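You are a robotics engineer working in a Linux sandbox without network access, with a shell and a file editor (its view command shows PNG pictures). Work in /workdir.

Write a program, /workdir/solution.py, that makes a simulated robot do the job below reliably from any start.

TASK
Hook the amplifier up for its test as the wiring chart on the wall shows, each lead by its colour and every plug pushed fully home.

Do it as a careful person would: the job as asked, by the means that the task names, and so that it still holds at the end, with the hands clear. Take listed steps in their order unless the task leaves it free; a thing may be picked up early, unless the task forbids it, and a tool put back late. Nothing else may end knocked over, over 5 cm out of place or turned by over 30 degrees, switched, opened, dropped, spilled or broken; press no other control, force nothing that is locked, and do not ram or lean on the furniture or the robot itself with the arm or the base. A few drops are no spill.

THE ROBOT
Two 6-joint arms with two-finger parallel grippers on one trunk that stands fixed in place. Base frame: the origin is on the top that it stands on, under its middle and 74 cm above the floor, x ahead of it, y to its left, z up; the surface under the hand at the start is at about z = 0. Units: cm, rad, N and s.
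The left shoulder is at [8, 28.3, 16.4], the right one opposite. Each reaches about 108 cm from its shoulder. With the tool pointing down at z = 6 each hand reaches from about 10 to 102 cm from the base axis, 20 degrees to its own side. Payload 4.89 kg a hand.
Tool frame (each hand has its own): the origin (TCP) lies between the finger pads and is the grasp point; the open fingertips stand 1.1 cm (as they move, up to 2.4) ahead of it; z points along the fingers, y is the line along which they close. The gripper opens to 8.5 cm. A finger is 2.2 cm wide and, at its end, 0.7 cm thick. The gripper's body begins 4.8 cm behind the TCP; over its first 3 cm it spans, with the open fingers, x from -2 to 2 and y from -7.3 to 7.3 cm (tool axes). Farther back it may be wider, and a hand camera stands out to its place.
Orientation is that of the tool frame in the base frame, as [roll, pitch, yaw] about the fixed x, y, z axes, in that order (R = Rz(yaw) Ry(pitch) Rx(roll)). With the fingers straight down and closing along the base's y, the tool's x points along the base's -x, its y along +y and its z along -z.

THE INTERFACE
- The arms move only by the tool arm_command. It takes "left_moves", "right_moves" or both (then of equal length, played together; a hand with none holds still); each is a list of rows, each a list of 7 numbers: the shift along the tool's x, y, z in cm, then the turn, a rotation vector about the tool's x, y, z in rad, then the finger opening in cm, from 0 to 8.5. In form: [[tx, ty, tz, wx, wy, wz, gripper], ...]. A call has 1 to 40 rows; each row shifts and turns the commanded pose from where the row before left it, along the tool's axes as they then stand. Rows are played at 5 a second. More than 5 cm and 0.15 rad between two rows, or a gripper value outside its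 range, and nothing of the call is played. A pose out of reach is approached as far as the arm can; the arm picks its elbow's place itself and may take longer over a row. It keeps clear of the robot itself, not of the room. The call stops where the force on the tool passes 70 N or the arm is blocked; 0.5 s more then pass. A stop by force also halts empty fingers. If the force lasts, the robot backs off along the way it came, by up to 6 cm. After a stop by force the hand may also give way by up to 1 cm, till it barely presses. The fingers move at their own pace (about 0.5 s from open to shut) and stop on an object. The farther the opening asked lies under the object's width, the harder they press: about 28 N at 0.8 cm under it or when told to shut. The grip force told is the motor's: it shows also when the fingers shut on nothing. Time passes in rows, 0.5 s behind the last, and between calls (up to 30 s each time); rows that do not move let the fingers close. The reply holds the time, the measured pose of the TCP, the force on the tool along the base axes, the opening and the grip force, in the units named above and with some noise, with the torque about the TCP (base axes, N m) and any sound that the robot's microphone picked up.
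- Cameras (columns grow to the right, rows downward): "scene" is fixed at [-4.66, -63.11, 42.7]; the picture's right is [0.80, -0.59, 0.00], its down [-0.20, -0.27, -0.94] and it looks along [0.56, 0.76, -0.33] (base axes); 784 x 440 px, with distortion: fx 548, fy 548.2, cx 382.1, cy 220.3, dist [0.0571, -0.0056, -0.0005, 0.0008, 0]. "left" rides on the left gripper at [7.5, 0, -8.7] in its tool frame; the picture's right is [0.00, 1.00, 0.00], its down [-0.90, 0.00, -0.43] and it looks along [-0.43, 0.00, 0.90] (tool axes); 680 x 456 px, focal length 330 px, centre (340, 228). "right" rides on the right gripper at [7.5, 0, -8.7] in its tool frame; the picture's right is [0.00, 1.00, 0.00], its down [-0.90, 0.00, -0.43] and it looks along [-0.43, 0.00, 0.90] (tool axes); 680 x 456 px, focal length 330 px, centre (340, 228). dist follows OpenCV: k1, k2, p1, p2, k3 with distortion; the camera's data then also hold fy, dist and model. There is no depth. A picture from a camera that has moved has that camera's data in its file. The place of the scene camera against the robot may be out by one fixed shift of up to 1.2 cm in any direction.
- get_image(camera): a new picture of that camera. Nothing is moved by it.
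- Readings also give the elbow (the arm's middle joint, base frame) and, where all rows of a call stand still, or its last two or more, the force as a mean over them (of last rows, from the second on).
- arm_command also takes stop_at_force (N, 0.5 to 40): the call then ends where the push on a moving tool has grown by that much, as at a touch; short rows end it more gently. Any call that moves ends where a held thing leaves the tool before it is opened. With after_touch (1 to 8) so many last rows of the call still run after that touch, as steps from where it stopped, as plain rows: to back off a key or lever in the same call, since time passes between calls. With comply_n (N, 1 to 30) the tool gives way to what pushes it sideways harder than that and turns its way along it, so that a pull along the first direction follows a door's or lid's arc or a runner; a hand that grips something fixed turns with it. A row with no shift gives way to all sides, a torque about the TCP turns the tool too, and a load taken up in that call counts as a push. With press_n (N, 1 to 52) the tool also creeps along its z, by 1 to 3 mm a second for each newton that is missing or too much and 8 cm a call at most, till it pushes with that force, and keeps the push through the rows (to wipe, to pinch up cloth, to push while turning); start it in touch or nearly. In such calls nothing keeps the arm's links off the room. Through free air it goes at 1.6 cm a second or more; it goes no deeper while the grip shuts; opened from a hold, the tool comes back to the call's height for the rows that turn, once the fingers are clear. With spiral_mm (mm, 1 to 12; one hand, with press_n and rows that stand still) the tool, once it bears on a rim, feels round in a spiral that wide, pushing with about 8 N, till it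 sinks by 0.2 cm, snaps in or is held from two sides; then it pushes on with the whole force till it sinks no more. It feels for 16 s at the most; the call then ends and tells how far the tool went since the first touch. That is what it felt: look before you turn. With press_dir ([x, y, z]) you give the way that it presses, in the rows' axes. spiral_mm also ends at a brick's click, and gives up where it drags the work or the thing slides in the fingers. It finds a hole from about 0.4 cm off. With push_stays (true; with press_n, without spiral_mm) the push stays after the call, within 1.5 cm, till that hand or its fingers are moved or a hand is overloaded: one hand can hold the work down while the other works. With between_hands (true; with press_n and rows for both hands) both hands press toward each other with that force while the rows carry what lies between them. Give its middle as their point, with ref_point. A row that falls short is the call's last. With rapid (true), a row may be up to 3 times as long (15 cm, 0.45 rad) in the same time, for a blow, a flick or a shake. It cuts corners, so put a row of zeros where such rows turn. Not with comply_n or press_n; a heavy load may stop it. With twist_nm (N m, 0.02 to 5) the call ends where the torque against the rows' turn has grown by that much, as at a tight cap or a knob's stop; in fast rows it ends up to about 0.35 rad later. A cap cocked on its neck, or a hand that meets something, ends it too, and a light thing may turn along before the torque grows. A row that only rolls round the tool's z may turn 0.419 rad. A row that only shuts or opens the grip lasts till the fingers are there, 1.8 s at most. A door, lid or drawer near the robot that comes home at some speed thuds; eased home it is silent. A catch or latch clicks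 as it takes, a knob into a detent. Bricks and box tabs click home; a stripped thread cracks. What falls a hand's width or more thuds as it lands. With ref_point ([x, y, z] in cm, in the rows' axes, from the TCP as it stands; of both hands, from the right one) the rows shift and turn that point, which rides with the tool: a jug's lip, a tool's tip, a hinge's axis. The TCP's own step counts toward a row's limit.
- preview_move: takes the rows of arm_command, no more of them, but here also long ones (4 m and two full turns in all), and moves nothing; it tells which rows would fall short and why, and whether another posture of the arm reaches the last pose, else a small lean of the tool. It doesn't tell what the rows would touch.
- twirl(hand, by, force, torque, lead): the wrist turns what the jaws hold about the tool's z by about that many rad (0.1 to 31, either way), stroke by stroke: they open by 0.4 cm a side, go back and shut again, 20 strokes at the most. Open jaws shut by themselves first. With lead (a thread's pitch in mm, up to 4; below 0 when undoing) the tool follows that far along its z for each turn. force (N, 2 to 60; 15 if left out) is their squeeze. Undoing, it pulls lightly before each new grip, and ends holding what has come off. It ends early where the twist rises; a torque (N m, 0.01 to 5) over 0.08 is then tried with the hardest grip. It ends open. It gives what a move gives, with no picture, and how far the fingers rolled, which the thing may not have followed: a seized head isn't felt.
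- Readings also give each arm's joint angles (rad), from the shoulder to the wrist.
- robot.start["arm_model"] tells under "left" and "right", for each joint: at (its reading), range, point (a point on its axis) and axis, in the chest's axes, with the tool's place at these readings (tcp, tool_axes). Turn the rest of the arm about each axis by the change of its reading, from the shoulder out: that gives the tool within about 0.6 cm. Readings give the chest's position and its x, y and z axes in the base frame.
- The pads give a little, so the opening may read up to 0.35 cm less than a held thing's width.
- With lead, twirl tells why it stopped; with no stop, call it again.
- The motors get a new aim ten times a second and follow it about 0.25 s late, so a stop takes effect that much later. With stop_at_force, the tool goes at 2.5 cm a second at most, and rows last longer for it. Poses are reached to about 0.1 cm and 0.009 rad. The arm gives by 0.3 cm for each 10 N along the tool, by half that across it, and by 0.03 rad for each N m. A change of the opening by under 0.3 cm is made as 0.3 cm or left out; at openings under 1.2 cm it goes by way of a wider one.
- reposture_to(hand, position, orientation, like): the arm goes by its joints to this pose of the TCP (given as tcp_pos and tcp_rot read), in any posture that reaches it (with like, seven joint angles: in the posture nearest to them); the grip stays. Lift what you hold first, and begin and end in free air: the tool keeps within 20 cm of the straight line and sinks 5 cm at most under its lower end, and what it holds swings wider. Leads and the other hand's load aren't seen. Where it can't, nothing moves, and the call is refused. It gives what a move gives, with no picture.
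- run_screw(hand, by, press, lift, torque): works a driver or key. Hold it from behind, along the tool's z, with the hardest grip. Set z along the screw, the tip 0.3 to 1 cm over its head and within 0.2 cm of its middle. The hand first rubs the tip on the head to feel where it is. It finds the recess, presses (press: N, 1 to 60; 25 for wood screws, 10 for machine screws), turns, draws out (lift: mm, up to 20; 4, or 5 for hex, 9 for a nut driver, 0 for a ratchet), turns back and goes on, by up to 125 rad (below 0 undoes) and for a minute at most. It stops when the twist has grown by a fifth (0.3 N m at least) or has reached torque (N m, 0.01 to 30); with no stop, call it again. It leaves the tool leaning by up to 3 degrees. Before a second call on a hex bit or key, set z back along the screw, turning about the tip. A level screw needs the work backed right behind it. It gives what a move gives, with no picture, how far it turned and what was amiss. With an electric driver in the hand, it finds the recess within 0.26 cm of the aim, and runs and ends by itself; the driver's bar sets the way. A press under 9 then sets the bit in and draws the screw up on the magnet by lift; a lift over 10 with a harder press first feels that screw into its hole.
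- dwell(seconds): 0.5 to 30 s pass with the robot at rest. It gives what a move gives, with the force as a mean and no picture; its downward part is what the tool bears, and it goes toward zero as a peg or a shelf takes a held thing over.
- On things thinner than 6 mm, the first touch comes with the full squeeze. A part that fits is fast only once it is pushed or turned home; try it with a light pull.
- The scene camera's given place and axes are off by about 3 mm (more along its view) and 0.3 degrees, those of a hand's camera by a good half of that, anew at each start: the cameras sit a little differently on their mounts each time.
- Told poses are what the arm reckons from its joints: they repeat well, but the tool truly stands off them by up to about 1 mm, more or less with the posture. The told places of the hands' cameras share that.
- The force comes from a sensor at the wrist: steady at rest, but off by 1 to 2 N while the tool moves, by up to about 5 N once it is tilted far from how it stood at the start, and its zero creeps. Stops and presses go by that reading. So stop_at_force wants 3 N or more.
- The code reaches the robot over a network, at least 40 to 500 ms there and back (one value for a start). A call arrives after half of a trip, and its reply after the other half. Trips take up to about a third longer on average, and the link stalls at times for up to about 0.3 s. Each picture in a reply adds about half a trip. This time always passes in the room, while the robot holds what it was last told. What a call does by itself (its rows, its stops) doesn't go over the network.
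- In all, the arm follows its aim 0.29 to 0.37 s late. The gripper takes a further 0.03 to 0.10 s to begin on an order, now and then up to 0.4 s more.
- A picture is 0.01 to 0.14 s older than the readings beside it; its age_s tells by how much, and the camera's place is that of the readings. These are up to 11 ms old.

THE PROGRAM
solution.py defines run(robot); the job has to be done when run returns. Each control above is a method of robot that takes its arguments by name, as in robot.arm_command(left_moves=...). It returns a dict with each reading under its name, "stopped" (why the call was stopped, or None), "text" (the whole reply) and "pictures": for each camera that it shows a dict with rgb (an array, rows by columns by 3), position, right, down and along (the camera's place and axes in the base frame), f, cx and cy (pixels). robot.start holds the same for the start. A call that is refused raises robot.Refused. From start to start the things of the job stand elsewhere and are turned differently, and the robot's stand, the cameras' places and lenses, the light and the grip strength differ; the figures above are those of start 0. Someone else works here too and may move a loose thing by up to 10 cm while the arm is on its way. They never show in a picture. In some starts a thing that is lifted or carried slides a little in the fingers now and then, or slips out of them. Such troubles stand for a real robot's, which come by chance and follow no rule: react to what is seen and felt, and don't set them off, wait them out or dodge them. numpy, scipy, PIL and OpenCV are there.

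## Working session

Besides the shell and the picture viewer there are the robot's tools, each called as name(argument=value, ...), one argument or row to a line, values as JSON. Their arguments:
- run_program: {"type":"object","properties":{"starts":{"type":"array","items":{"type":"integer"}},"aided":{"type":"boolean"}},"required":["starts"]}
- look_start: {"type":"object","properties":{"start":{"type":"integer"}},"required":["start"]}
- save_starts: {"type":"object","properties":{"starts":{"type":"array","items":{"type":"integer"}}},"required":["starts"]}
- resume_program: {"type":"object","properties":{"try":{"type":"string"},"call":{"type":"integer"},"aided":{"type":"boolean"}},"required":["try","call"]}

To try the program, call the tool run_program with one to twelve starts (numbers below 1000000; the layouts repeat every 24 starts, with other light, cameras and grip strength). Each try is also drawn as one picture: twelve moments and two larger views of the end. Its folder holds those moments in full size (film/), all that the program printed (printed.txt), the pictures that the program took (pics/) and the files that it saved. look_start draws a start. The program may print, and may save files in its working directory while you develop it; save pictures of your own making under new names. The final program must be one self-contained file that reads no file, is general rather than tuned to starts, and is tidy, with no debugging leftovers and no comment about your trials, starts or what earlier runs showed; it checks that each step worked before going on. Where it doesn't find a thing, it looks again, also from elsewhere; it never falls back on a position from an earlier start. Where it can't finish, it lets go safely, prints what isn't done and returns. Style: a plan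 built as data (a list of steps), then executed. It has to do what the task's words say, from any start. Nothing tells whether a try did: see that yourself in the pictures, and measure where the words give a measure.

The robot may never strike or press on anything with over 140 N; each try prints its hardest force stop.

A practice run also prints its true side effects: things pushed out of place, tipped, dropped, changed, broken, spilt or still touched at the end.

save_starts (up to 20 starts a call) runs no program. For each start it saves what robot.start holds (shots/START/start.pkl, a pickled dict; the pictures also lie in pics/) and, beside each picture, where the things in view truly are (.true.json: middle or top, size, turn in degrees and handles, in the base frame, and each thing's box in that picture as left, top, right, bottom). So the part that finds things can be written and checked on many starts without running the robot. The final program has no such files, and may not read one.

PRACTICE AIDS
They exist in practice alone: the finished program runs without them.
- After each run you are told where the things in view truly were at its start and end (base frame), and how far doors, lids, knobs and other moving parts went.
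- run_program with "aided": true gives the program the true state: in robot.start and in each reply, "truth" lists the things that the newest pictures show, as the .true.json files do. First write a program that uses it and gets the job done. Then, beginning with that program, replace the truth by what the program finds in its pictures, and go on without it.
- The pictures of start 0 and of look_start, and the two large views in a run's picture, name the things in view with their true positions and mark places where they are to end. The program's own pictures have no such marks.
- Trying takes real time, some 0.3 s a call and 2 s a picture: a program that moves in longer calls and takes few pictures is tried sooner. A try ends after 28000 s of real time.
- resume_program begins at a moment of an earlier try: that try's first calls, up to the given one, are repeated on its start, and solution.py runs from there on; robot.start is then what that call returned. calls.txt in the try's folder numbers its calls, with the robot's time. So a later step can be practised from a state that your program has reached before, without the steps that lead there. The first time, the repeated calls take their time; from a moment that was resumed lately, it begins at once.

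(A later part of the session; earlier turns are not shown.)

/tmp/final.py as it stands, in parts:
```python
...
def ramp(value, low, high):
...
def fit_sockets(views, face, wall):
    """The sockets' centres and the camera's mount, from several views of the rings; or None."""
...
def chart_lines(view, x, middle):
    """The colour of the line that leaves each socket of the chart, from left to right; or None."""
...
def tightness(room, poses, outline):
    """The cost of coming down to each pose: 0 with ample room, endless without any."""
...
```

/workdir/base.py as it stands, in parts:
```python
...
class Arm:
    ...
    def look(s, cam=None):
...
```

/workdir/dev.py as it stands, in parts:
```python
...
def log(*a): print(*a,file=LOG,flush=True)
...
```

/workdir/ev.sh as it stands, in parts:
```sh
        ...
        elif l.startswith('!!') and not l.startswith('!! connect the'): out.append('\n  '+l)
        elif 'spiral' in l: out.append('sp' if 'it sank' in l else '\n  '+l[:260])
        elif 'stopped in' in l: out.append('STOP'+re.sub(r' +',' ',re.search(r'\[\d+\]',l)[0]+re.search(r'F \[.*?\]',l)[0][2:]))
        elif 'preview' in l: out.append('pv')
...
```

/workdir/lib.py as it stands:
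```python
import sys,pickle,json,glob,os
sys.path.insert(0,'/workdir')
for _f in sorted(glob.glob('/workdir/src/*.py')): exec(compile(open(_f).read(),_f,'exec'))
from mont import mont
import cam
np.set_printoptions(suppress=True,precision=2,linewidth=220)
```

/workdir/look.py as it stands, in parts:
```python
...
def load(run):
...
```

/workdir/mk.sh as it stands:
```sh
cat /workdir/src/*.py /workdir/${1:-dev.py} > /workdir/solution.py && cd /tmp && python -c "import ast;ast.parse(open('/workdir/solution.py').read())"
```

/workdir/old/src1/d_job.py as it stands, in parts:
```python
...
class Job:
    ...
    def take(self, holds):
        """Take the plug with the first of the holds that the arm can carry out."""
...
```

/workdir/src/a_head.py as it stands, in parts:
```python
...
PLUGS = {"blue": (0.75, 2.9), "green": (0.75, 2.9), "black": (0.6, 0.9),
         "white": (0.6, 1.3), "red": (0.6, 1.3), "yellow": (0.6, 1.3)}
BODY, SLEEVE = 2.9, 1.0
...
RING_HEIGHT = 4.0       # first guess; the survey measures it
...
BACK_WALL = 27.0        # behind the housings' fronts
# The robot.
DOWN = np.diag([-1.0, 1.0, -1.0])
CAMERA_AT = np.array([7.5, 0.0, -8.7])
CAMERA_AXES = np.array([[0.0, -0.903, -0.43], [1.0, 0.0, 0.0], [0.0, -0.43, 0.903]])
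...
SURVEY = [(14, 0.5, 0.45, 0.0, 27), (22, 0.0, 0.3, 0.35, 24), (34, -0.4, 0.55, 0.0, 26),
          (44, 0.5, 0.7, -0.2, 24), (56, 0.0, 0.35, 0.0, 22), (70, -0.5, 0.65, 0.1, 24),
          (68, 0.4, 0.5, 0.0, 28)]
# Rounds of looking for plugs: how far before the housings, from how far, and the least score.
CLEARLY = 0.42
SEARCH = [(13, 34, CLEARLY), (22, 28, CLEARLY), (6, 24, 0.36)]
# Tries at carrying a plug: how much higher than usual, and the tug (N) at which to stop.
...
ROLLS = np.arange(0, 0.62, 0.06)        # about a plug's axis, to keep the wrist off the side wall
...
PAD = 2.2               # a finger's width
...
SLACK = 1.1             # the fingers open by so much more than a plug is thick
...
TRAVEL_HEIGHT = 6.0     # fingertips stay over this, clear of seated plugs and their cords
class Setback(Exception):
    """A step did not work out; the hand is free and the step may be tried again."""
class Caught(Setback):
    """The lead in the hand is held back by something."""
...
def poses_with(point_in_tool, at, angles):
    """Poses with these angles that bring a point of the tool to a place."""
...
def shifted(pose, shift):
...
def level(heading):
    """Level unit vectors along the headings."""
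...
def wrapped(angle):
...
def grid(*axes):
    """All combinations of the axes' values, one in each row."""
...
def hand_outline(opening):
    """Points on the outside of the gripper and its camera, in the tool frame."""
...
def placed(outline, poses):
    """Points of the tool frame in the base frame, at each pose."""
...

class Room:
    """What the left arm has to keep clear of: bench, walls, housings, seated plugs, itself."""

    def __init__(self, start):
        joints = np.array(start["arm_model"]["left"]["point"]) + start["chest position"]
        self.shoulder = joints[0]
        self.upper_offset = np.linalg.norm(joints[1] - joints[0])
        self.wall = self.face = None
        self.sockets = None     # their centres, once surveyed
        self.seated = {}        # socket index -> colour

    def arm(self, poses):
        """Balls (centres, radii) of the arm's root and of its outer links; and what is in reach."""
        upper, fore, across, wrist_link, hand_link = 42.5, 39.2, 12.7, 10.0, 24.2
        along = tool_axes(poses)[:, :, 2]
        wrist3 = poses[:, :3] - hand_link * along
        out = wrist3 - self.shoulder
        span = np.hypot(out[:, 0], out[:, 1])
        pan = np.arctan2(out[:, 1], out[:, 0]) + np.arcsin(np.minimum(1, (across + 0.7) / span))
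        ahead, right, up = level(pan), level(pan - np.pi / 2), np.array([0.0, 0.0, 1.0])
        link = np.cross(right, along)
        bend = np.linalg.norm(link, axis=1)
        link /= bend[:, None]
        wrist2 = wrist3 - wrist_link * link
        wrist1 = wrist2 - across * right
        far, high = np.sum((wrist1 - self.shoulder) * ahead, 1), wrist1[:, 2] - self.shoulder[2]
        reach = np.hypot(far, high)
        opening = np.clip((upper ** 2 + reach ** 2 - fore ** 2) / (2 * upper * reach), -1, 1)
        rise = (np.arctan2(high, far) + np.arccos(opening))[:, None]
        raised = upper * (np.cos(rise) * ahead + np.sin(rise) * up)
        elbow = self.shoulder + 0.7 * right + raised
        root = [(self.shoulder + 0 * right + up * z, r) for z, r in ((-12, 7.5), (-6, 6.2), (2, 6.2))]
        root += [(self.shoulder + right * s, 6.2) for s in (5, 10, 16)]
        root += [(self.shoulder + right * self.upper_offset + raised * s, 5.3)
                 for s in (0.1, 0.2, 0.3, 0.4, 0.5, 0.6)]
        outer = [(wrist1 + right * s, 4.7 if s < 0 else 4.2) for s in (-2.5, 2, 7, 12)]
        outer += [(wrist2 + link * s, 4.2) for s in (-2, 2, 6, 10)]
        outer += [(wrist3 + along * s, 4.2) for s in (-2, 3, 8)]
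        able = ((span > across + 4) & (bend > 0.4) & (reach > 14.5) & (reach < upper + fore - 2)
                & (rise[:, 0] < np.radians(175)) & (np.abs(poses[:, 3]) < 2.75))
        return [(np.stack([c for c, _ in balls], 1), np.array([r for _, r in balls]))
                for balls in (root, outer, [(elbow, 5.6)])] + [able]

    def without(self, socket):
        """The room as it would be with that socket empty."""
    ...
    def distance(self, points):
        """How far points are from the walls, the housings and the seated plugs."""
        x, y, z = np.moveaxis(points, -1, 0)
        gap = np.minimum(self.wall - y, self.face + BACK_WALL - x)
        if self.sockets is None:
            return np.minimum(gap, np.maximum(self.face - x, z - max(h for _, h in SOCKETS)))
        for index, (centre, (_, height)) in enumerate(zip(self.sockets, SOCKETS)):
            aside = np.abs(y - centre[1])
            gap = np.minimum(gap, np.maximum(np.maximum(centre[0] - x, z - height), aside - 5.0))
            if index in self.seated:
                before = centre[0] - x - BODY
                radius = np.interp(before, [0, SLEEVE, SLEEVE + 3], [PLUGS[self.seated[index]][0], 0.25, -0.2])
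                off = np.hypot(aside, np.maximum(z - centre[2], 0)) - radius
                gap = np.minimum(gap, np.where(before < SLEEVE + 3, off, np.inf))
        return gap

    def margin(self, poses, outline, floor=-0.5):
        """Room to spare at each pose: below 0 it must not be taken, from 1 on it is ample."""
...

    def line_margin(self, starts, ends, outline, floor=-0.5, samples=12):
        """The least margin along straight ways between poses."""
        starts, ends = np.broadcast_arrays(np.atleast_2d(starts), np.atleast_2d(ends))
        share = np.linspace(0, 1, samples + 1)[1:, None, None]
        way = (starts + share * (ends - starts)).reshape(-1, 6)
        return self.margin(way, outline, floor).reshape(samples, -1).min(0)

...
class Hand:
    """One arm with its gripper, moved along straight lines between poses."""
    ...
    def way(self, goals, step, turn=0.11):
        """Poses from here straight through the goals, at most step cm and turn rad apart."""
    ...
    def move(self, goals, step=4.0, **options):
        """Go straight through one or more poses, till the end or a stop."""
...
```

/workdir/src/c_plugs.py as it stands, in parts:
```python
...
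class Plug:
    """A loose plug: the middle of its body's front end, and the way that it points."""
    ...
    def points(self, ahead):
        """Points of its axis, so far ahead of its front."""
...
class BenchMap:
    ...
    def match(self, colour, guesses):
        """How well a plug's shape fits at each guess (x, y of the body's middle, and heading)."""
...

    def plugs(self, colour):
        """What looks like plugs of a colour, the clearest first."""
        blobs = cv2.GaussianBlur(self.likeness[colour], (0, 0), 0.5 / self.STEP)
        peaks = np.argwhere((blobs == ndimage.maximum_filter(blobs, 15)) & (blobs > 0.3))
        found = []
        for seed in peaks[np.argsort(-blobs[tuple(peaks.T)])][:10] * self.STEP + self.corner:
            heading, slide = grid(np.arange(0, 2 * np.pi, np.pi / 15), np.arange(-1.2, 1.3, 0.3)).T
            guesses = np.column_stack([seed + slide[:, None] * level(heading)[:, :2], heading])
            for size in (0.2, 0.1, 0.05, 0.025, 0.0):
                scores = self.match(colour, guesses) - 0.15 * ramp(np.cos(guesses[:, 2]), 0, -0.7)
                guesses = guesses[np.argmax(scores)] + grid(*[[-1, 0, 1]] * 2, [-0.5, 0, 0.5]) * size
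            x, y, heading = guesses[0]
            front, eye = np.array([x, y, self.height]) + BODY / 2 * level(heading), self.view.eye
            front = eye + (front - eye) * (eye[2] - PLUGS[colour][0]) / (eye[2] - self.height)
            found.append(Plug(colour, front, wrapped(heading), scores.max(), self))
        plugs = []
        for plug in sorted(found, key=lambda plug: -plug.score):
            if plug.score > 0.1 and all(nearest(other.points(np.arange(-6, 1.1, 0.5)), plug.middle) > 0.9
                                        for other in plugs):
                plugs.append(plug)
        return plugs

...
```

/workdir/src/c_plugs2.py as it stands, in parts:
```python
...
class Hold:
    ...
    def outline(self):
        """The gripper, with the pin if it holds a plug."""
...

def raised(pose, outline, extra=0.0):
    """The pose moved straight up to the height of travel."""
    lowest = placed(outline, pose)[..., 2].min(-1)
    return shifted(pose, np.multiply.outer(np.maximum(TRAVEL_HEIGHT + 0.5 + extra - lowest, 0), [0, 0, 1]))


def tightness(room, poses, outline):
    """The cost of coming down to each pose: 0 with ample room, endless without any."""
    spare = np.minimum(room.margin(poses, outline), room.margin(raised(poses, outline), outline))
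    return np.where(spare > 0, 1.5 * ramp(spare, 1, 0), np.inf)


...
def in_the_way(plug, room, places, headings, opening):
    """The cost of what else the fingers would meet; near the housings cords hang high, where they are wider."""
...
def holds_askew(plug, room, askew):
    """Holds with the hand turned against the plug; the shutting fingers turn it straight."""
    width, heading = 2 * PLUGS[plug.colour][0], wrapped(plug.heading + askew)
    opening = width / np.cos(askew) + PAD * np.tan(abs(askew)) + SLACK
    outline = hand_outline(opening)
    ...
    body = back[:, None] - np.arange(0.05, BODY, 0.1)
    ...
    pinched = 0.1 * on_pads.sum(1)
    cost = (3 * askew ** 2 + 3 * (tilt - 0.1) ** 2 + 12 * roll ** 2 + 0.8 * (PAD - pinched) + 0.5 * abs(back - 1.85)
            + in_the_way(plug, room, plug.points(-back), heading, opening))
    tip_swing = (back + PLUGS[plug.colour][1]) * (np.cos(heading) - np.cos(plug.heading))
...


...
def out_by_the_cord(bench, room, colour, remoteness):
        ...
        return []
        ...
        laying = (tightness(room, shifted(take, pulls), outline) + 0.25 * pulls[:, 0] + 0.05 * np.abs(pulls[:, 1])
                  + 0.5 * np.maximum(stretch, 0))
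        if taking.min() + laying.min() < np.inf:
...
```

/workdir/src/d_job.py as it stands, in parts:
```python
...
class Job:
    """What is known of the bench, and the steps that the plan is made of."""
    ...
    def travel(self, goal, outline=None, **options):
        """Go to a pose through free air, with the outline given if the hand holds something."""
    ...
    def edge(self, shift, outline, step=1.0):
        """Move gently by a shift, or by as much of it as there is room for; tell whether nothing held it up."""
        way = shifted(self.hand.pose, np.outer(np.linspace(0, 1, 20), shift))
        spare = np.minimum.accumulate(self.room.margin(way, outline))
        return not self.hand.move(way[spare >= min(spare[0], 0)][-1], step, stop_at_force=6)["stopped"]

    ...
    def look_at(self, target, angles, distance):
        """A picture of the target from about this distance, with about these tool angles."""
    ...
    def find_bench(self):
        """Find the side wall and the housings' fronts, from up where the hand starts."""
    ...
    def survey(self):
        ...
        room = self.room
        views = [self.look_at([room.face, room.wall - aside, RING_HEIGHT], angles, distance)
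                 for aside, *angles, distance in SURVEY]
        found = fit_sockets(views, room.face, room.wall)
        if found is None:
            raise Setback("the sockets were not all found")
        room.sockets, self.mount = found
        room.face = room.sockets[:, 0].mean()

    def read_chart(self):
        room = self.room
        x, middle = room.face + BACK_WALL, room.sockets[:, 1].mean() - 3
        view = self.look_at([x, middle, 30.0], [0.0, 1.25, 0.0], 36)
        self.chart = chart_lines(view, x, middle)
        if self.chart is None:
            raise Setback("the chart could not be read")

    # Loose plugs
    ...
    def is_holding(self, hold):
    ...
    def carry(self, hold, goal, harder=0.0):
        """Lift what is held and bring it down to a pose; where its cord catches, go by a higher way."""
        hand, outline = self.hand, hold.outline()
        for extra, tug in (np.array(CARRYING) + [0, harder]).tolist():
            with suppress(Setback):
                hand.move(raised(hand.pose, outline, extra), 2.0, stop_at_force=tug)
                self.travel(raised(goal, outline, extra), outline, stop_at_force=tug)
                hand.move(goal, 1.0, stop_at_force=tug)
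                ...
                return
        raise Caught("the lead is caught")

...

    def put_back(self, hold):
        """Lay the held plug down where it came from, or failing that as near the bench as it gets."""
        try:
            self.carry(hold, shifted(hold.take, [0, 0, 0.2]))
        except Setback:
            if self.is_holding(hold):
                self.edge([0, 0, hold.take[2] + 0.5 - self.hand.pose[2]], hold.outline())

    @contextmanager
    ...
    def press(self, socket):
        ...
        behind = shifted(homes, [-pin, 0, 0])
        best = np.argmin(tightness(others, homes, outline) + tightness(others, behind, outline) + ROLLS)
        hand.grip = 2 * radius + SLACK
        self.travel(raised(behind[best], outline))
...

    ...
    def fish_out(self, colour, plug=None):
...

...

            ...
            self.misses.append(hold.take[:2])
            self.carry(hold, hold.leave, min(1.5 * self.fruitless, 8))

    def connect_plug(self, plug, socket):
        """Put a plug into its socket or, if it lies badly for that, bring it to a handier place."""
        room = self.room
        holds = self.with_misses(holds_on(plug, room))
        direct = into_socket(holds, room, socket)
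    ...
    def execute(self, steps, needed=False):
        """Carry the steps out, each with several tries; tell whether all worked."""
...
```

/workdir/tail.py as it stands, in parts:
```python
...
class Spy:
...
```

```bash
cd /workdir; python - <<'E'
def sub(path, old, new):
    s=open(path).read(); assert s.count(old)==1,(path,old,s.count(old)); open(path,'w').write(s.replace(old,new))
A,C,C2,D='src/a_head.py','src/c_plugs.py','src/c_plugs2.py','src/d_job.py'
# room: elbow rim, post, headroom
sub(A,'''DOWN = np.diag([-1.0, 1.0, -1.0])
''','''POST = 6.0              # radius of the post between its arms
DOWN = np.diag([-1.0, 1.0, -1.0])
''')
sub(A,'''# Rounds of looking for plugs''','''# A look that fails is repeated from elsewhere: so much farther along the row, turned and farther off.
ELSEWHERE = [(0, 0.0, 0), (3, 0.15, -2), (-3, -0.15, 3)]
# Rounds of looking for plugs''')
sub(A,'''class Room:
    """What the left arm has to keep clear of: bench, walls, housings, seated plugs, itself."""
''','''def raised(pose, outline, extra=0.0):
    """The pose moved straight up to the height of travel, or so much higher."""
    lowest = placed(outline, pose)[..., 2].min(-1)
    return shifted(pose, np.multiply.outer(np.maximum(TRAVEL_HEIGHT + 0.5 + extra - lowest, 0), [0, 0, 1]))


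class Room:
    """What the left arm has to keep clear of: bench, walls, housings, seated plugs, the robot."""
''')
sub(A,'''        """Balls (centres, radii) of the arm's root and of its outer links; and what is in reach."""''',
'''        """Balls (centres, radii) of the arm's root, outer links and elbow; and which poses are in reach."""''')
sub(A,'''        raised = upper * (np.cos(rise) * ahead + np.sin(rise) * up)
        elbow = self.shoulder + 0.7 * right + raised
''','''        upper_arm = upper * (np.cos(rise) * ahead + np.sin(rise) * up)
        elbow = self.shoulder + 0.7 * right + upper_arm
''')
sub(A,'''self.upper_offset + raised * s, 5.3)''','''self.upper_offset + upper_arm * s, 5.3)''')
sub(A,'''        able = ((span''','''        joint = [(elbow, 5.6), (elbow - 2.0 * right - 6.4 * ahead, 0.0)]
        able = ((span''')
sub(A,'''for balls in (root, outer, [(elbow, 5.6)])] + [able]''','''for balls in (root, outer, joint)] + [able]''')
sub(A,'''        """How far points are from the walls, the housings and the seated plugs."""
        x, y, z = np.moveaxis(points, -1, 0)
        gap = np.minimum(self.wall - y, self.face + BACK_WALL - x)
''','''        """How far points are from the walls, the post, the housings and the seated plugs."""
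        x, y, z = np.moveaxis(points, -1, 0)
        gap = np.min([self.wall - y, self.face + BACK_WALL - x, np.hypot(x, y) - POST], 0)
''')
sub(A,'''    def line_margin(self''','''    def landing_margin(self, poses, outline):
        """Room to spare at each pose and over it at the height of travel."""
        return np.minimum(self.margin(poses, outline), self.margin(raised(poses, outline), outline))

    def farthest(self, way, outline):
        """The last pose of a way up to which there is room."""
        spare = np.minimum.accumulate(self.landing_margin(way, outline))
        return way[spare >= min(spare[0], 0)][-1]

    def over(self, pose, outline, extra):
        """The pose raised to the height of travel, and by as much of extra as there is room for."""
        return self.farthest(raised(pose, outline, np.linspace(0, extra, 8)), outline)

    def line_margin(self''')
sub(C2,'''def raised(pose, outline, extra=0.0):
    """The pose moved straight up to the height of travel."""
    lowest = placed(outline, pose)[..., 2].min(-1)
    return shifted(pose, np.multiply.outer(np.maximum(TRAVEL_HEIGHT + 0.5 + extra - lowest, 0), [0, 0, 1]))


''','')
sub(C2,'''    spare = np.minimum(room.margin(poses, outline), room.margin(raised(poses, outline), outline))
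''','''    spare = room.landing_margin(poses, outline)
''')
sub(C2,'''    cost = (3 * askew ** 2 + 3 * (tilt - 0.1) ** 2 + 12 * roll ** 2 + 0.8 * (PAD - pinched) + 0.5 * abs(back - 1.85)
            + in_the_way(plug, room, plug.points(-back), heading, opening))''','''    cost = (3 * askew ** 2 + 3 * (tilt - 0.1) ** 2 + 200 * abs(roll) ** 3 + 0.8 * (PAD - pinched)
            + 0.5 * abs(back - 1.85) + in_the_way(plug, room, plug.points(-back), heading, opening))''')
sub(C2,'''                  + 0.5 * np.maximum(stretch, 0))''','''                  + 0.5 * np.maximum(stretch, 0) + np.maximum(bench.corner[0] + 3 - place[0] - pulls[:, 0], 0))''')
sub(D,'''        spare = np.minimum.accumulate(self.room.margin(way, outline))
        return not self.hand.move(way[spare >= min(spare[0], 0)][-1], step, stop_at_force=6)["stopped"]''',
'''        return not self.hand.move(self.room.farthest(way, outline), step, stop_at_force=6)["stopped"]''')
sub(D,'''        hand, outline = self.hand, hold.outline()
        for extra''','''        hand, room, outline = self.hand, self.room, hold.outline()
        for extra''')
sub(D,'''hand.move(raised(hand.pose, outline, extra), 2.0, stop_at_force=tug)
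                self.travel(raised(goal, outline, extra), outline, stop_at_force=tug)''','''hand.move(room.over(hand.pose, outline, extra), 2.0, stop_at_force=tug)
                self.travel(room.over(goal, outline, extra), outline, stop_at_force=tug)''')
sub(D,'''raise Caught("the lead is caught")''','''raise Caught("the lead could not be carried there")''')
sub(D,'''    def put_back(self, hold):
        """Lay the held plug down where it came from, or failing that as near the bench as it gets."""
        try:
            self.carry(hold, shifted(hold.take, [0, 0, 0.2]))
        except Setback:
            if self.is_holding(hold):
                self.edge([0, 0, hold.take[2] + 0.5 - self.hand.pose[2]], hold.outline())
''','''    def lower(self, hold):
        """Bring what is held as near the bench as it gets, so that it does not fall."""
        if self.is_holding(hold):
            self.edge([0, 0, hold.take[2] + 0.5 - self.hand.pose[2]], hold.outline())

    def put_back(self, hold):
        """Lay the held plug down where it came from, or failing that where the hand is."""
        try:
            self.carry(hold, shifted(hold.take, [0, 0, 0.2]))
        except Setback:
            self.lower(hold)
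''')
sub(D,'''            self.carry(hold, hold.leave, min(1.5 * self.fruitless, 8))
''','''            try:
                self.carry(hold, hold.leave, min(1.5 * self.fruitless, 8))
            except Caught:
                self.lower(hold)
                raise
''')
# looking again from elsewhere
sub(D,'''        views = [self.look_at([room.face, room.wall - aside, RING_HEIGHT], angles, distance)
                 for aside, *angles, distance in SURVEY]
        found = fit_sockets(views, room.face, room.wall)
        if found is None:
            raise Setback("the sockets were not all found")
        room.sockets, self.mount = found
        room.face = room.sockets[:, 0].mean()

    def read_chart(self):
        room = self.room
        x, middle = room.face + BACK_WALL, room.sockets[:, 1].mean() - 3
        view = self.look_at([x, middle, 30.0], [0.0, 1.25, 0.0], 36)
        self.chart = chart_lines(view, x, middle)
        if self.chart is None:
            raise Setback("the chart could not be read")
''','''        for along, turn, back in ELSEWHERE:
            views = [self.look_at([room.face, room.wall - aside - along, RING_HEIGHT],
                                  [heading + turn, tilt, roll], distance + back)
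                     for aside, heading, tilt, roll, distance in SURVEY]
            found = fit_sockets(views, room.face, room.wall)
            if found:
                room.sockets, self.mount = found
                room.face = room.sockets[:, 0].mean()
                return
        raise Setback("the sockets were not all found")

    def read_chart(self):
        """Read from the chart which lead goes into each socket."""
        x, middle = self.room.face + BACK_WALL, self.room.sockets[:, 1].mean() - 3
        for along, turn, back in ELSEWHERE:
            view = self.look_at([x, middle - along, 30.0], [turn, 1.25, 0.0], 36 + back)
            self.chart = chart_lines(view, x, middle)
            if self.chart:
                return
        raise Setback("the chart could not be read")
''')
# plugs side by side
sub(C,'''    def plugs(self, colour):
        """What looks like plugs of a colour, the clearest first."""
        blobs = cv2.GaussianBlur(self.likeness[colour], (0, 0), 0.5 / self.STEP)
        peaks = np.argwhere((blobs == ndimage.maximum_filter(blobs, 15)) & (blobs > 0.3))
        found = []
        for seed in peaks[np.argsort(-blobs[tuple(peaks.T)])][:10] * self.STEP + self.corner:
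            heading, slide = grid(np.arange(0, 2 * np.pi, np.pi / 15), np.arange(-1.2, 1.3, 0.3)).T
            guesses = np.column_stack([seed + slide[:, None] * level(heading)[:, :2], heading])
            for size in (0.2, 0.1, 0.05, 0.025, 0.0):
                scores = self.match(colour, guesses) - 0.15 * ramp(np.cos(guesses[:, 2]), 0, -0.7)
                guesses = guesses[np.argmax(scores)] + grid(*[[-1, 0, 1]] * 2, [-0.5, 0, 0.5]) * size
            x, y, heading = guesses[0]
            front, eye = np.array([x, y, self.height]) + BODY / 2 * level(heading), self.view.eye
            front = eye + (front - eye) * (eye[2] - PLUGS[colour][0]) / (eye[2] - self.height)
            found.append(Plug(colour, front, wrapped(heading), scores.max(), self))
        plugs = []
''','''    def plug_at(self, colour, spot, aside):
        """The plug that fits best at a spot, or so far to its side."""
        heading, slide = grid(np.arange(0, 2 * np.pi, np.pi / 15), np.arange(-1.2, 1.3, 0.3)).T
        offsets = slide[:, None] * level(heading) + aside * level(heading + np.pi / 2)
        guesses = np.column_stack([spot + offsets[:, :2], heading])
        for size in (0.2, 0.1, 0.05, 0.025, 0.0):
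            scores = self.match(colour, guesses) - 0.15 * ramp(np.cos(guesses[:, 2]), 0, -0.7)
            guesses = guesses[np.argmax(scores)] + grid(*[[-1, 0, 1]] * 2, [-0.5, 0, 0.5]) * size
        x, y, heading = guesses[0]
        front, eye = np.array([x, y, self.height]) + BODY / 2 * level(heading), self.view.eye
        front = eye + (front - eye) * (eye[2] - PLUGS[colour][0]) / (eye[2] - self.height)
        return Plug(colour, front, wrapped(heading), scores.max(), self)

    def plugs(self, colour):
        """What looks like plugs of a colour, the clearest first."""
        blobs = cv2.GaussianBlur(self.likeness[colour], (0, 0), 0.5 / self.STEP)
        peaks = np.argwhere((blobs == ndimage.maximum_filter(blobs, 15)) & (blobs > 0.3))
        found = []
        for peak in peaks[np.argsort(-blobs[tuple(peaks.T)])][:10]:
            sides = (0.0, -0.7, 0.7) if blobs[tuple(peak)] > 0.85 else (0.0,)   # a broad blob may be two
            found += [self.plug_at(colour, peak * self.STEP + self.corner, aside) for aside in sides]
        plugs = []
''')
E
python /tmp/e.py; (time python cmp.py old/src_022b 4 '02[127]_*') 2>&1 | tail -4; python cmp2.py
```

```text
428 seeds [[18.24, 5.68], [18.24, 8.0], [23.2, 6.48]] [0.3  0.31 0.97]
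    [24.84  5.79] 0 0.71 True
    [24.77  6.96] -8 0.70 True
   best [23.35  5.8   0.  ] 0.7079667548736541
   best [23.35  7.2  -0.1 ] 0.654257462238976
431 seeds [[18.0, 5.26], [18.0, 7.66], [23.12, 6.38]] [0.33 0.31 0.96]
    [24.69  7.02] -6 0.71 False
    [24.88  5.74] 1 0.70 True
   best [23.35  7.1  -0.1 ] 0.6919869470235964
   best [23.35  5.6   0.  ] 0.6857742101063293
499 seeds [[18.24, 7.08], [23.84, 6.44]] [0.3  0.92]
    [24.95  6.07] 20 0.70 True
    [24.93  7.16] 1 0.70 True
   best [23.5  7.1  0. ] 0.6719628883044813
   best [23.5  5.6  0.4] 0.6548375215537885
511 seeds [[14.32, 7.68], [18.0, 7.2], [18.08, 3.6], [23.76, 6.48]] [0.33 0.34 0.35 0.98]
    [25.03  7.26] 2 0.77 True
    [25.01  5.89] 19 0.75 True
    [19.5   4.48] 28 0.15 True
   best [23.65  5.4   0.3 ] 0.7171996047714025
   best [23.5  7.2  0. ] 0.7129952724184245
541 seeds [[12.0, 8.02], [12.32, 0.9], [13.68, 7.62], [14.32, 1.46], [19.12, 6.98], [24.0, 6.42]] [0.32 0.31 0.31 0.31 0.34 0.96]
    [25.05  7.13] 1 0.79 True
    [25.09  6.06] 20 0.78 True
   best [23.65  7.1   0.  ] 0.7463941426469218
   best [23.65  5.6   0.4 ] 0.7285358363589718

real	5m5.270s
user	10m2.967s
sys	0m2.278s
gone start16 319 red [40.2  10.57 -0.16  0.76  0.  ] []
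new start17 278 green [47.26  7.26  0.05  0.6   0.  ] []
new start21 186 white [39.64 22.19 -0.52  0.45  6.13] [np.float64(0.4)]
new start23 345 green [30.34  7.1  -1.42  0.73  1.07] []
new start23 345 black [30.34  5.01 -1.44  0.42  5.06] [np.float64(0.41)]
new start23 757 yellow [4.748e+01 1.294e+01 4.000e-02 4.300e-01 3.000e-02] [np.float64(0.41)]
new start23 902 yellow [47.32 12.55  0.12  0.44  0.  ] [np.float64(0.39)]
new start23 933 blue [ 4.726e+01  3.413e+01 -6.000e-02  6.700e-01  3.000e-02] []
new start23 953 yellow [4.73e+01 1.26e+01 1.00e-01 4.20e-01 1.00e-02] [np.float64(0.37)]
new start23 1517 black [46.83 19.37  1.08  0.45  1.86] [np.float64(0.34)]
new start23 1517 black [4.69e+01 1.91e+01 2.00e-02 4.20e-01 1.07e+00] [np.float64(0.34)]
new start29 208 white [38.21 40.26  0.31  0.43  2.23] [np.float64(0.36)]
gone start63 136 red [35.69 13.46 -0.1   0.7   0.  ] []
new start63 167 black [35.96 21.62  0.22  0.74  0.37] []
new start63 167 black [33.53 20.    0.41  0.73  1.15] []
new start63 279 red [31.09 10.2   0.    0.73  2.21] [np.float64(0.35)]
new start63 279 red [31.07  8.95  0.04  0.72  2.12] [np.float64(0.35)]
new start63 445 red [ 3.110e+01  1.014e+01 -1.000e-02  7.300e-01  2.110e+00] [np.float64(0.4)]
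new start63 445 red [31.07  8.94  0.04  0.71  2.03] [np.float64(0.4)]
gone start103 53 blue [38.61 47.59 -0.48  0.8   0.  ] []
new start103 582 yellow [47.33  1.32 -0.06  0.42  0.13] [np.float64(0.42)]
new start106 261 blue [ 3.724e+01  3.629e+01 -2.000e-02  8.500e-01  0.000e+00] []
new start108 790 yellow [30.08 -0.92  1.17  0.42  0.86] [np.float64(0.42)]
new start101 230 yellow [21.71 -8.96 -0.69  0.45  0.99] [np.float64(0.39)]
new start101 430 yellow [22.24 -9.27 -0.68  0.42  0.72] [np.float64(0.39)]
new start111 400 red [33.21 10.14 -0.12  0.76  3.46] [np.float64(0.34)]
new start111 400 red [ 3.238e+01  9.070e+00 -2.000e-02  7.500e-01  2.060e+00] []
new start111 428 red [24.84  5.79  0.    0.71  2.18] [np.float64(0.29)]
new start111 428 red [24.77  6.96 -0.13  0.7   2.07] []
new start111 440 red [ 2.494e+01  5.670e+00 -2.000e-02  7.500e-01  2.310e+00] [np.float64(0.3)]
new start111 440 red [24.87  6.99 -0.13  0.74  2.17] []
new start111 464 red [24.84  5.78  0.    0.72  2.21] [np.float64(0.3)]
new start111 464 red [24.75  6.97 -0.13  0.71  2.04] []
new start111 514 red [25.02  7.24  0.05  0.8   2.04] []
new start111 514 red [25.13  6.2   0.37  0.78  2.68] []
new start111 538 red [25.03  6.14  0.37  0.76  2.44] []
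new start117 266 white [41.53 23.56 -0.18  0.45  2.91] []
1855 [[-0.18 -0.15 -0.03  0.   -0.04]
 [-0.03 -0.07 -0.01  0.01 -0.  ]
 [ 0.   -0.01  0.    0.01  0.  ]
 [ 0.03  0.07  0.01  0.04  0.  ]
 [ 0.12  0.16  0.04  0.08  0.05]]
```

```bash
cd /workdir; python look.py 027_start101:230,430 022_start108:790 027_start117:266 021_start29:208 021_start21:186 -c 3 -s 0.9 -d | awk '$NF=="True"' | grep -E "yellow|white" | head -40
```

```text
230 white [35.3  23.81] -13 0.28 True
230 white [36.91 -7.41] 5 0.24 True
230 yellow [21.71 -8.96] -40 0.45 True
430 white [32.99 24.75] -8 0.25 True
430 yellow [22.24 -9.27] -39 0.42 True
790 yellow [30.08 -0.92] 67 0.42 True
790 yellow [ 30.27 -12.83] -180 0.32 True
790 yellow [33.55  5.93] 69 0.22 True
266 white [41.53 23.56] -11 0.45 True
266 white [33.65 24.59] -39 0.34 True
208 white [38.21 40.26] 18 0.43 True
208 white [30.63 38.09] 27 0.31 True
208 white [28.04 24.3 ] -52 0.19 True
208 white [35.97 21.48] -24 0.17 True
186 white [39.64 22.19] -30 0.45 True
186 white [39.09 38.1 ] 14 0.16 True
186 white [30.62 34.57] 73 0.11 True
```

View /workdir/v/t.png

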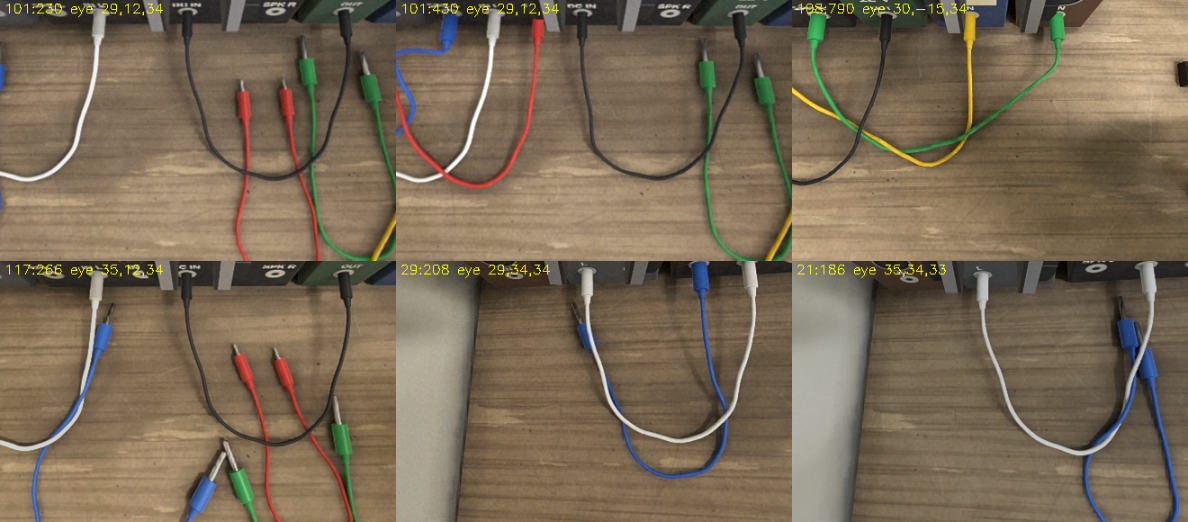

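```bash
cd /workdir; sed -i 's/^CLEARLY = 0.42/CLEARLY = 0.48/; s/(6, 24, 0.36)\]/(6, 24, 0.38)]/' src/a_head.py; grep -n "CLEARLY" src/a_head.py
cat > /tmp/e.py <<'E'
exec(open('/workdir/look.py').read().split("if __name__")[0])
CH=['blue','white','red','blue','white','red','black','yellow','green','black','yellow','green']
seen=set()
for run in sorted(glob.glob('/workdir/runs/02[127]_*')):
    run=run.split('/')[-1]; d,room=load(run); room.seated=dict(enumerate(CH)); out=[]
    for socket in range(12):
        radius,pin=PLUGS[CH[socket]]; others,outline=room.without(socket),hand_outline(2*radius+SLACK)
        homes = poses_with([-BODY - PAD / 2, 0, 1.4], room.sockets[socket], grid([0], [0], ROLLS)); behind = shifted(homes, [-pin, 0, 0])
        m=np.minimum(others.landing_margin(homes,outline),others.landing_margin(behind,outline)); out.append(m.max())
    print(run[4:],np.round(room.wall-room.sockets[0,1],2),np.round(out,1)[[0,1,2,3,4,5,6,9,11]],min(out)>0)
E
python /tmp/e.py | sort -k2 -n | sed -n '1,4p;33,36p'
python - <<'E'
s=open('/workdir/dev.py').read()
if 'TIGHT' not in s:
    s=s.replace("JOB=[];","""_note=Hand.note
def note(self,reply):
    r=_note(self,reply)
    if JOB and self.name=='left' and JOB[0].room.wall:
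        room=JOB[0].room; (rt,rr),(o,orr),(e,er),able=room.arm(self.pose[None])
        a,b=(room.distance(o)-orr).min(),(room.distance(e)-er).min()
        if a<0.35 or b<0.7: log('note TIGHT',getattr(self.robot,'n',0),'%.2f %.2f'%(a,b))
    return r
Hand.note=note
JOB=[];""")
    open('/workdir/dev.py','w').write(s)
s=open('/workdir/ev.sh').read()
s=s.replace("elif 'spiral' in l: out.append('sp' if 'it sank' in l else '\\n  '+l[:260])","elif 'blocked' in l or 'thud' in l: out.append('\\n  '+l[:260])\n        elif 'spiral' in l: out.append('' if 'it sank' in l else 'SP')")
open('/workdir/ev.sh','w').write(s)
E
grep -n blocked ev.sh
```

```text
51:CLEARLY = 0.48
52:SEARCH = [(13, 34, CLEARLY), (22, 28, CLEARLY), (6, 24, 0.38)]
start97 6.63 [2.  3.8 4.5 4.3 4.4 4.5 4.5 3.9 2. ] True
start111 6.75 [1.1 3.3 3.9 3.8 4.4 4.5 4.5 3.9 1.9] True
start63 6.82 [1.5 3.4 4.  3.9 4.4 4.5 4.5 4.  2.1] True
start108 6.87 [1.3 3.4 4.  3.8 4.4 4.5 4.5 4.  2. ] True
start27 7.26 [1.  3.5 4.4 4.2 4.4 4.4 4.4 3.9 1.8] True
start32 7.27 [1.3 3.5 4.5 4.2 4.4 4.5 4.5 4.  2. ] True
start127 7.35 [2.  3.9 4.5 4.2 4.4 4.5 4.5 4.  2. ] True
start117 7.4 [1.3 3.5 4.5 4.2 4.3 4.5 4.5 4.  2. ] True
14:        elif 'blocked' in l or 'thud' in l: out.append('\n  '+l[:260])
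```

```bash
cd /workdir; python - <<'E'
def sub(path, old, new):
    s=open(path).read(); assert s.count(old)==1,(path,old,s.count(old)); open(path,'w').write(s.replace(old,new))
sub('src/d_job.py','''        best = np.argmin(tightness(others, homes, outline) + tightness(others, behind, outline) + ROLLS)
''','''        cost = tightness(others, homes, outline) + tightness(others, behind, outline) + ROLLS
        best = np.argmin(cost)
        if cost[best] == np.inf:
            raise Setback("there is no room behind the plug")
''')
E
cat > exp.py <<'E'
def run(robot):
    global ELSEWHERE
    st=pickle.load(open('/workdir/shots/%d/start.pkl'%LAYOUT,'rb'))
    for k in ('arm_model','chest position'): robot.start.setdefault(k,st[k])
    job=Job(Spy(robot)); JOB.append(job); job.find_bench(); variants=ELSEWHERE
    for v in variants[1:]:
        ELSEWHERE=[v]
        print(v,job.execute([('survey',),('read_chart',)]),job.room.sockets[[0,6,11]].ravel(),job.mount,job.chart==tuple(CH))
E
head -3 runs/027_start111/calls.txt; (echo "LAYOUT=15"; cat dev.py res.py exp.py) > tail.py; sh mk.sh tail.py
```

```text
1 5.4 s arm_command
2 5.5 s get_image
3 5.6 s preview_move
```

resume_program(
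  try="027_start111",
  call=1,
)

```text
start 111: the program ran to its end; ended at 47 s after 49 calls; force stops 0; side effects: none; picture: runs/031_start111/film.png
truly, at the start (base frame, cm): blue patch lead middle [24.0, 29.2, 0.3]; blue plug middle [35.9, 32.0, 0.8], turned 92.0 degrees; blue plug middle [36.0, 27.2, 0.8], turned 92.0 degrees; white patch lead middle [25.3, 43.9, 0.3]; white plug middle [35.1, 49.6, 0.6], turned 108.0 degrees; white plug middle [36.6, 45.1, 0.6], turned 108.0 degrees; red patch lead middle [23.4, 11.9, 0.4]; red plug middle [34.2, 13.6, 0.6], turned 86.0 degrees; red plug middle [34.8, 9.1, 0.6], turned 86.0 degrees; black patch lead middle [26.7, 18.9, 0.4]; black plug middle [37.5, 22.0, 0.6], turned 94.0 degrees; black plug middle [37.8, 17.3, 0.6], turned 94.0 degrees; yellow patch lead middle [23.2, -24.2, 0.3]; yellow plug middle [31.1, -15.9, 0.6], turned 124.0 degrees; yellow plug middle [33.8, -19.9, 0.6], turned 124.0 degrees; green patch lead middle [19.9, -7.0, 0.3]
truly, at the end (base frame, cm): blue patch lead middle [24.0, 29.2, 0.3]; blue plug middle [35.9, 32.0, 0.8], turned 92.0 degrees; blue plug middle [36.0, 27.2, 0.8], turned 92.0 degrees; white patch lead middle [25.3, 43.9, 0.3]; white plug middle [35.1, 49.6, 0.6], turned 108.0 degrees; white plug middle [36.6, 45.1, 0.6], turned 108.0 degrees; red patch lead middle [23.4, 11.9, 0.4]; red plug middle [34.2, 13.6, 0.6], turned 86.0 degrees; red plug middle [34.8, 9.1, 0.6], turned 86.0 degrees; black patch lead middle [26.7, 18.9, 0.4]; black plug middle [37.5, 22.0, 0.6], turned 94.0 degrees; black plug middle [37.8, 17.3, 0.6], turned 94.0 degrees; yellow patch lead middle [23.2, -24.2, 0.3]; yellow plug middle [31.1, -15.9, 0.6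], turned 124.0 degrees; yellow plug middle [33.8, -19.9, 0.6], turned 124.0 degrees; green plug middle [31.1, -2.2, 0.8], turned 101.0 degrees
(3, 0.15, -2) True [ 42.25  47.74   3.95  42.25  13.13   3.95  42.26 -22.27   3.95] [ 0.15 -0.1  -0.27 -0.    0.    0.  ] True
(-3, -0.15, 3) True [ 42.21  47.71   3.98  42.22  13.12   3.98  42.23 -22.27   3.98] [ 0.1  -0.06 -0.29  0.    0.    0.  ] True
```

```bash
cd /workdir; (echo "LAYOUT=7"; cat dev.py res.py exp.py) > tail.py; sh mk.sh tail.py
```

```text
(no output)
```

resume_program(
  try="027_start127",
  call=1,
)

```text
start 127: the program ran to its end; ended at 44 s after 50 calls; force stops 0; side effects: none; picture: runs/032_start127/film.png
truly, at the start (base frame, cm): blue patch lead middle [28.8, 55.3, 0.8]; blue plug middle [40.6, 52.0, 0.8], turned 62.0 degrees; blue plug middle [38.3, 47.8, 0.8], turned 62.0 degrees; white patch lead middle [19.3, 56.8, 0.3]; white plug middle [30.3, 59.6, 0.6], turned 92.0 degrees; white plug middle [30.5, 54.8, 0.6], turned 92.0 degrees; red patch lead middle [28.9, 23.2, 0.3]; red plug middle [39.2, 28.2, 0.6], turned 104.0 degrees; red plug middle [40.3, 23.5, 0.6], turned 104.0 degrees; black patch lead middle [29.3, 39.6, 0.3]; black plug middle [40.5, 39.7, 0.6], turned 78.0 degrees; black plug middle [39.5, 35.0, 0.6], turned 78.0 degrees; yellow patch lead middle [18.3, 4.4, 0.4]; yellow plug middle [29.6, 4.2, 0.6], turned 78.0 degrees; yellow plug middle [28.7, -0.4, 0.6], turned 76.0 degrees; green patch lead middle [26.8, 8.8, 0.3]
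truly, at the end (base frame, cm): blue patch lead middle [28.8, 55.3, 0.8]; white patch lead middle [19.3, 56.8, 0.3]; red patch lead middle [28.9, 23.2, 0.3]; black patch lead middle [29.3, 39.6, 0.3]; yellow patch lead middle [18.3, 4.4, 0.4]; green patch lead middle [26.8, 8.8, 0.3]; green plug middle [39.0, 9.5, 0.8], turned 105.0 degrees
(3, 0.15, -2) True [47.41 62.52  3.96 47.41 27.96  3.96 47.42 -7.47  3.96] [-0.02 -0.01  0.3  -0.    0.   -0.  ] True
(-3, -0.15, 3) True [47.45 62.51  3.97 47.4  27.92  3.97 47.35 -7.48  3.97] [-0.03  0.07  0.29  0.    0.   -0.  ] True
```

```bash
cd /workdir; rm -rf old/src_033; cp -r src old/src_033; sh mk.sh
```

```text
(no output)
```

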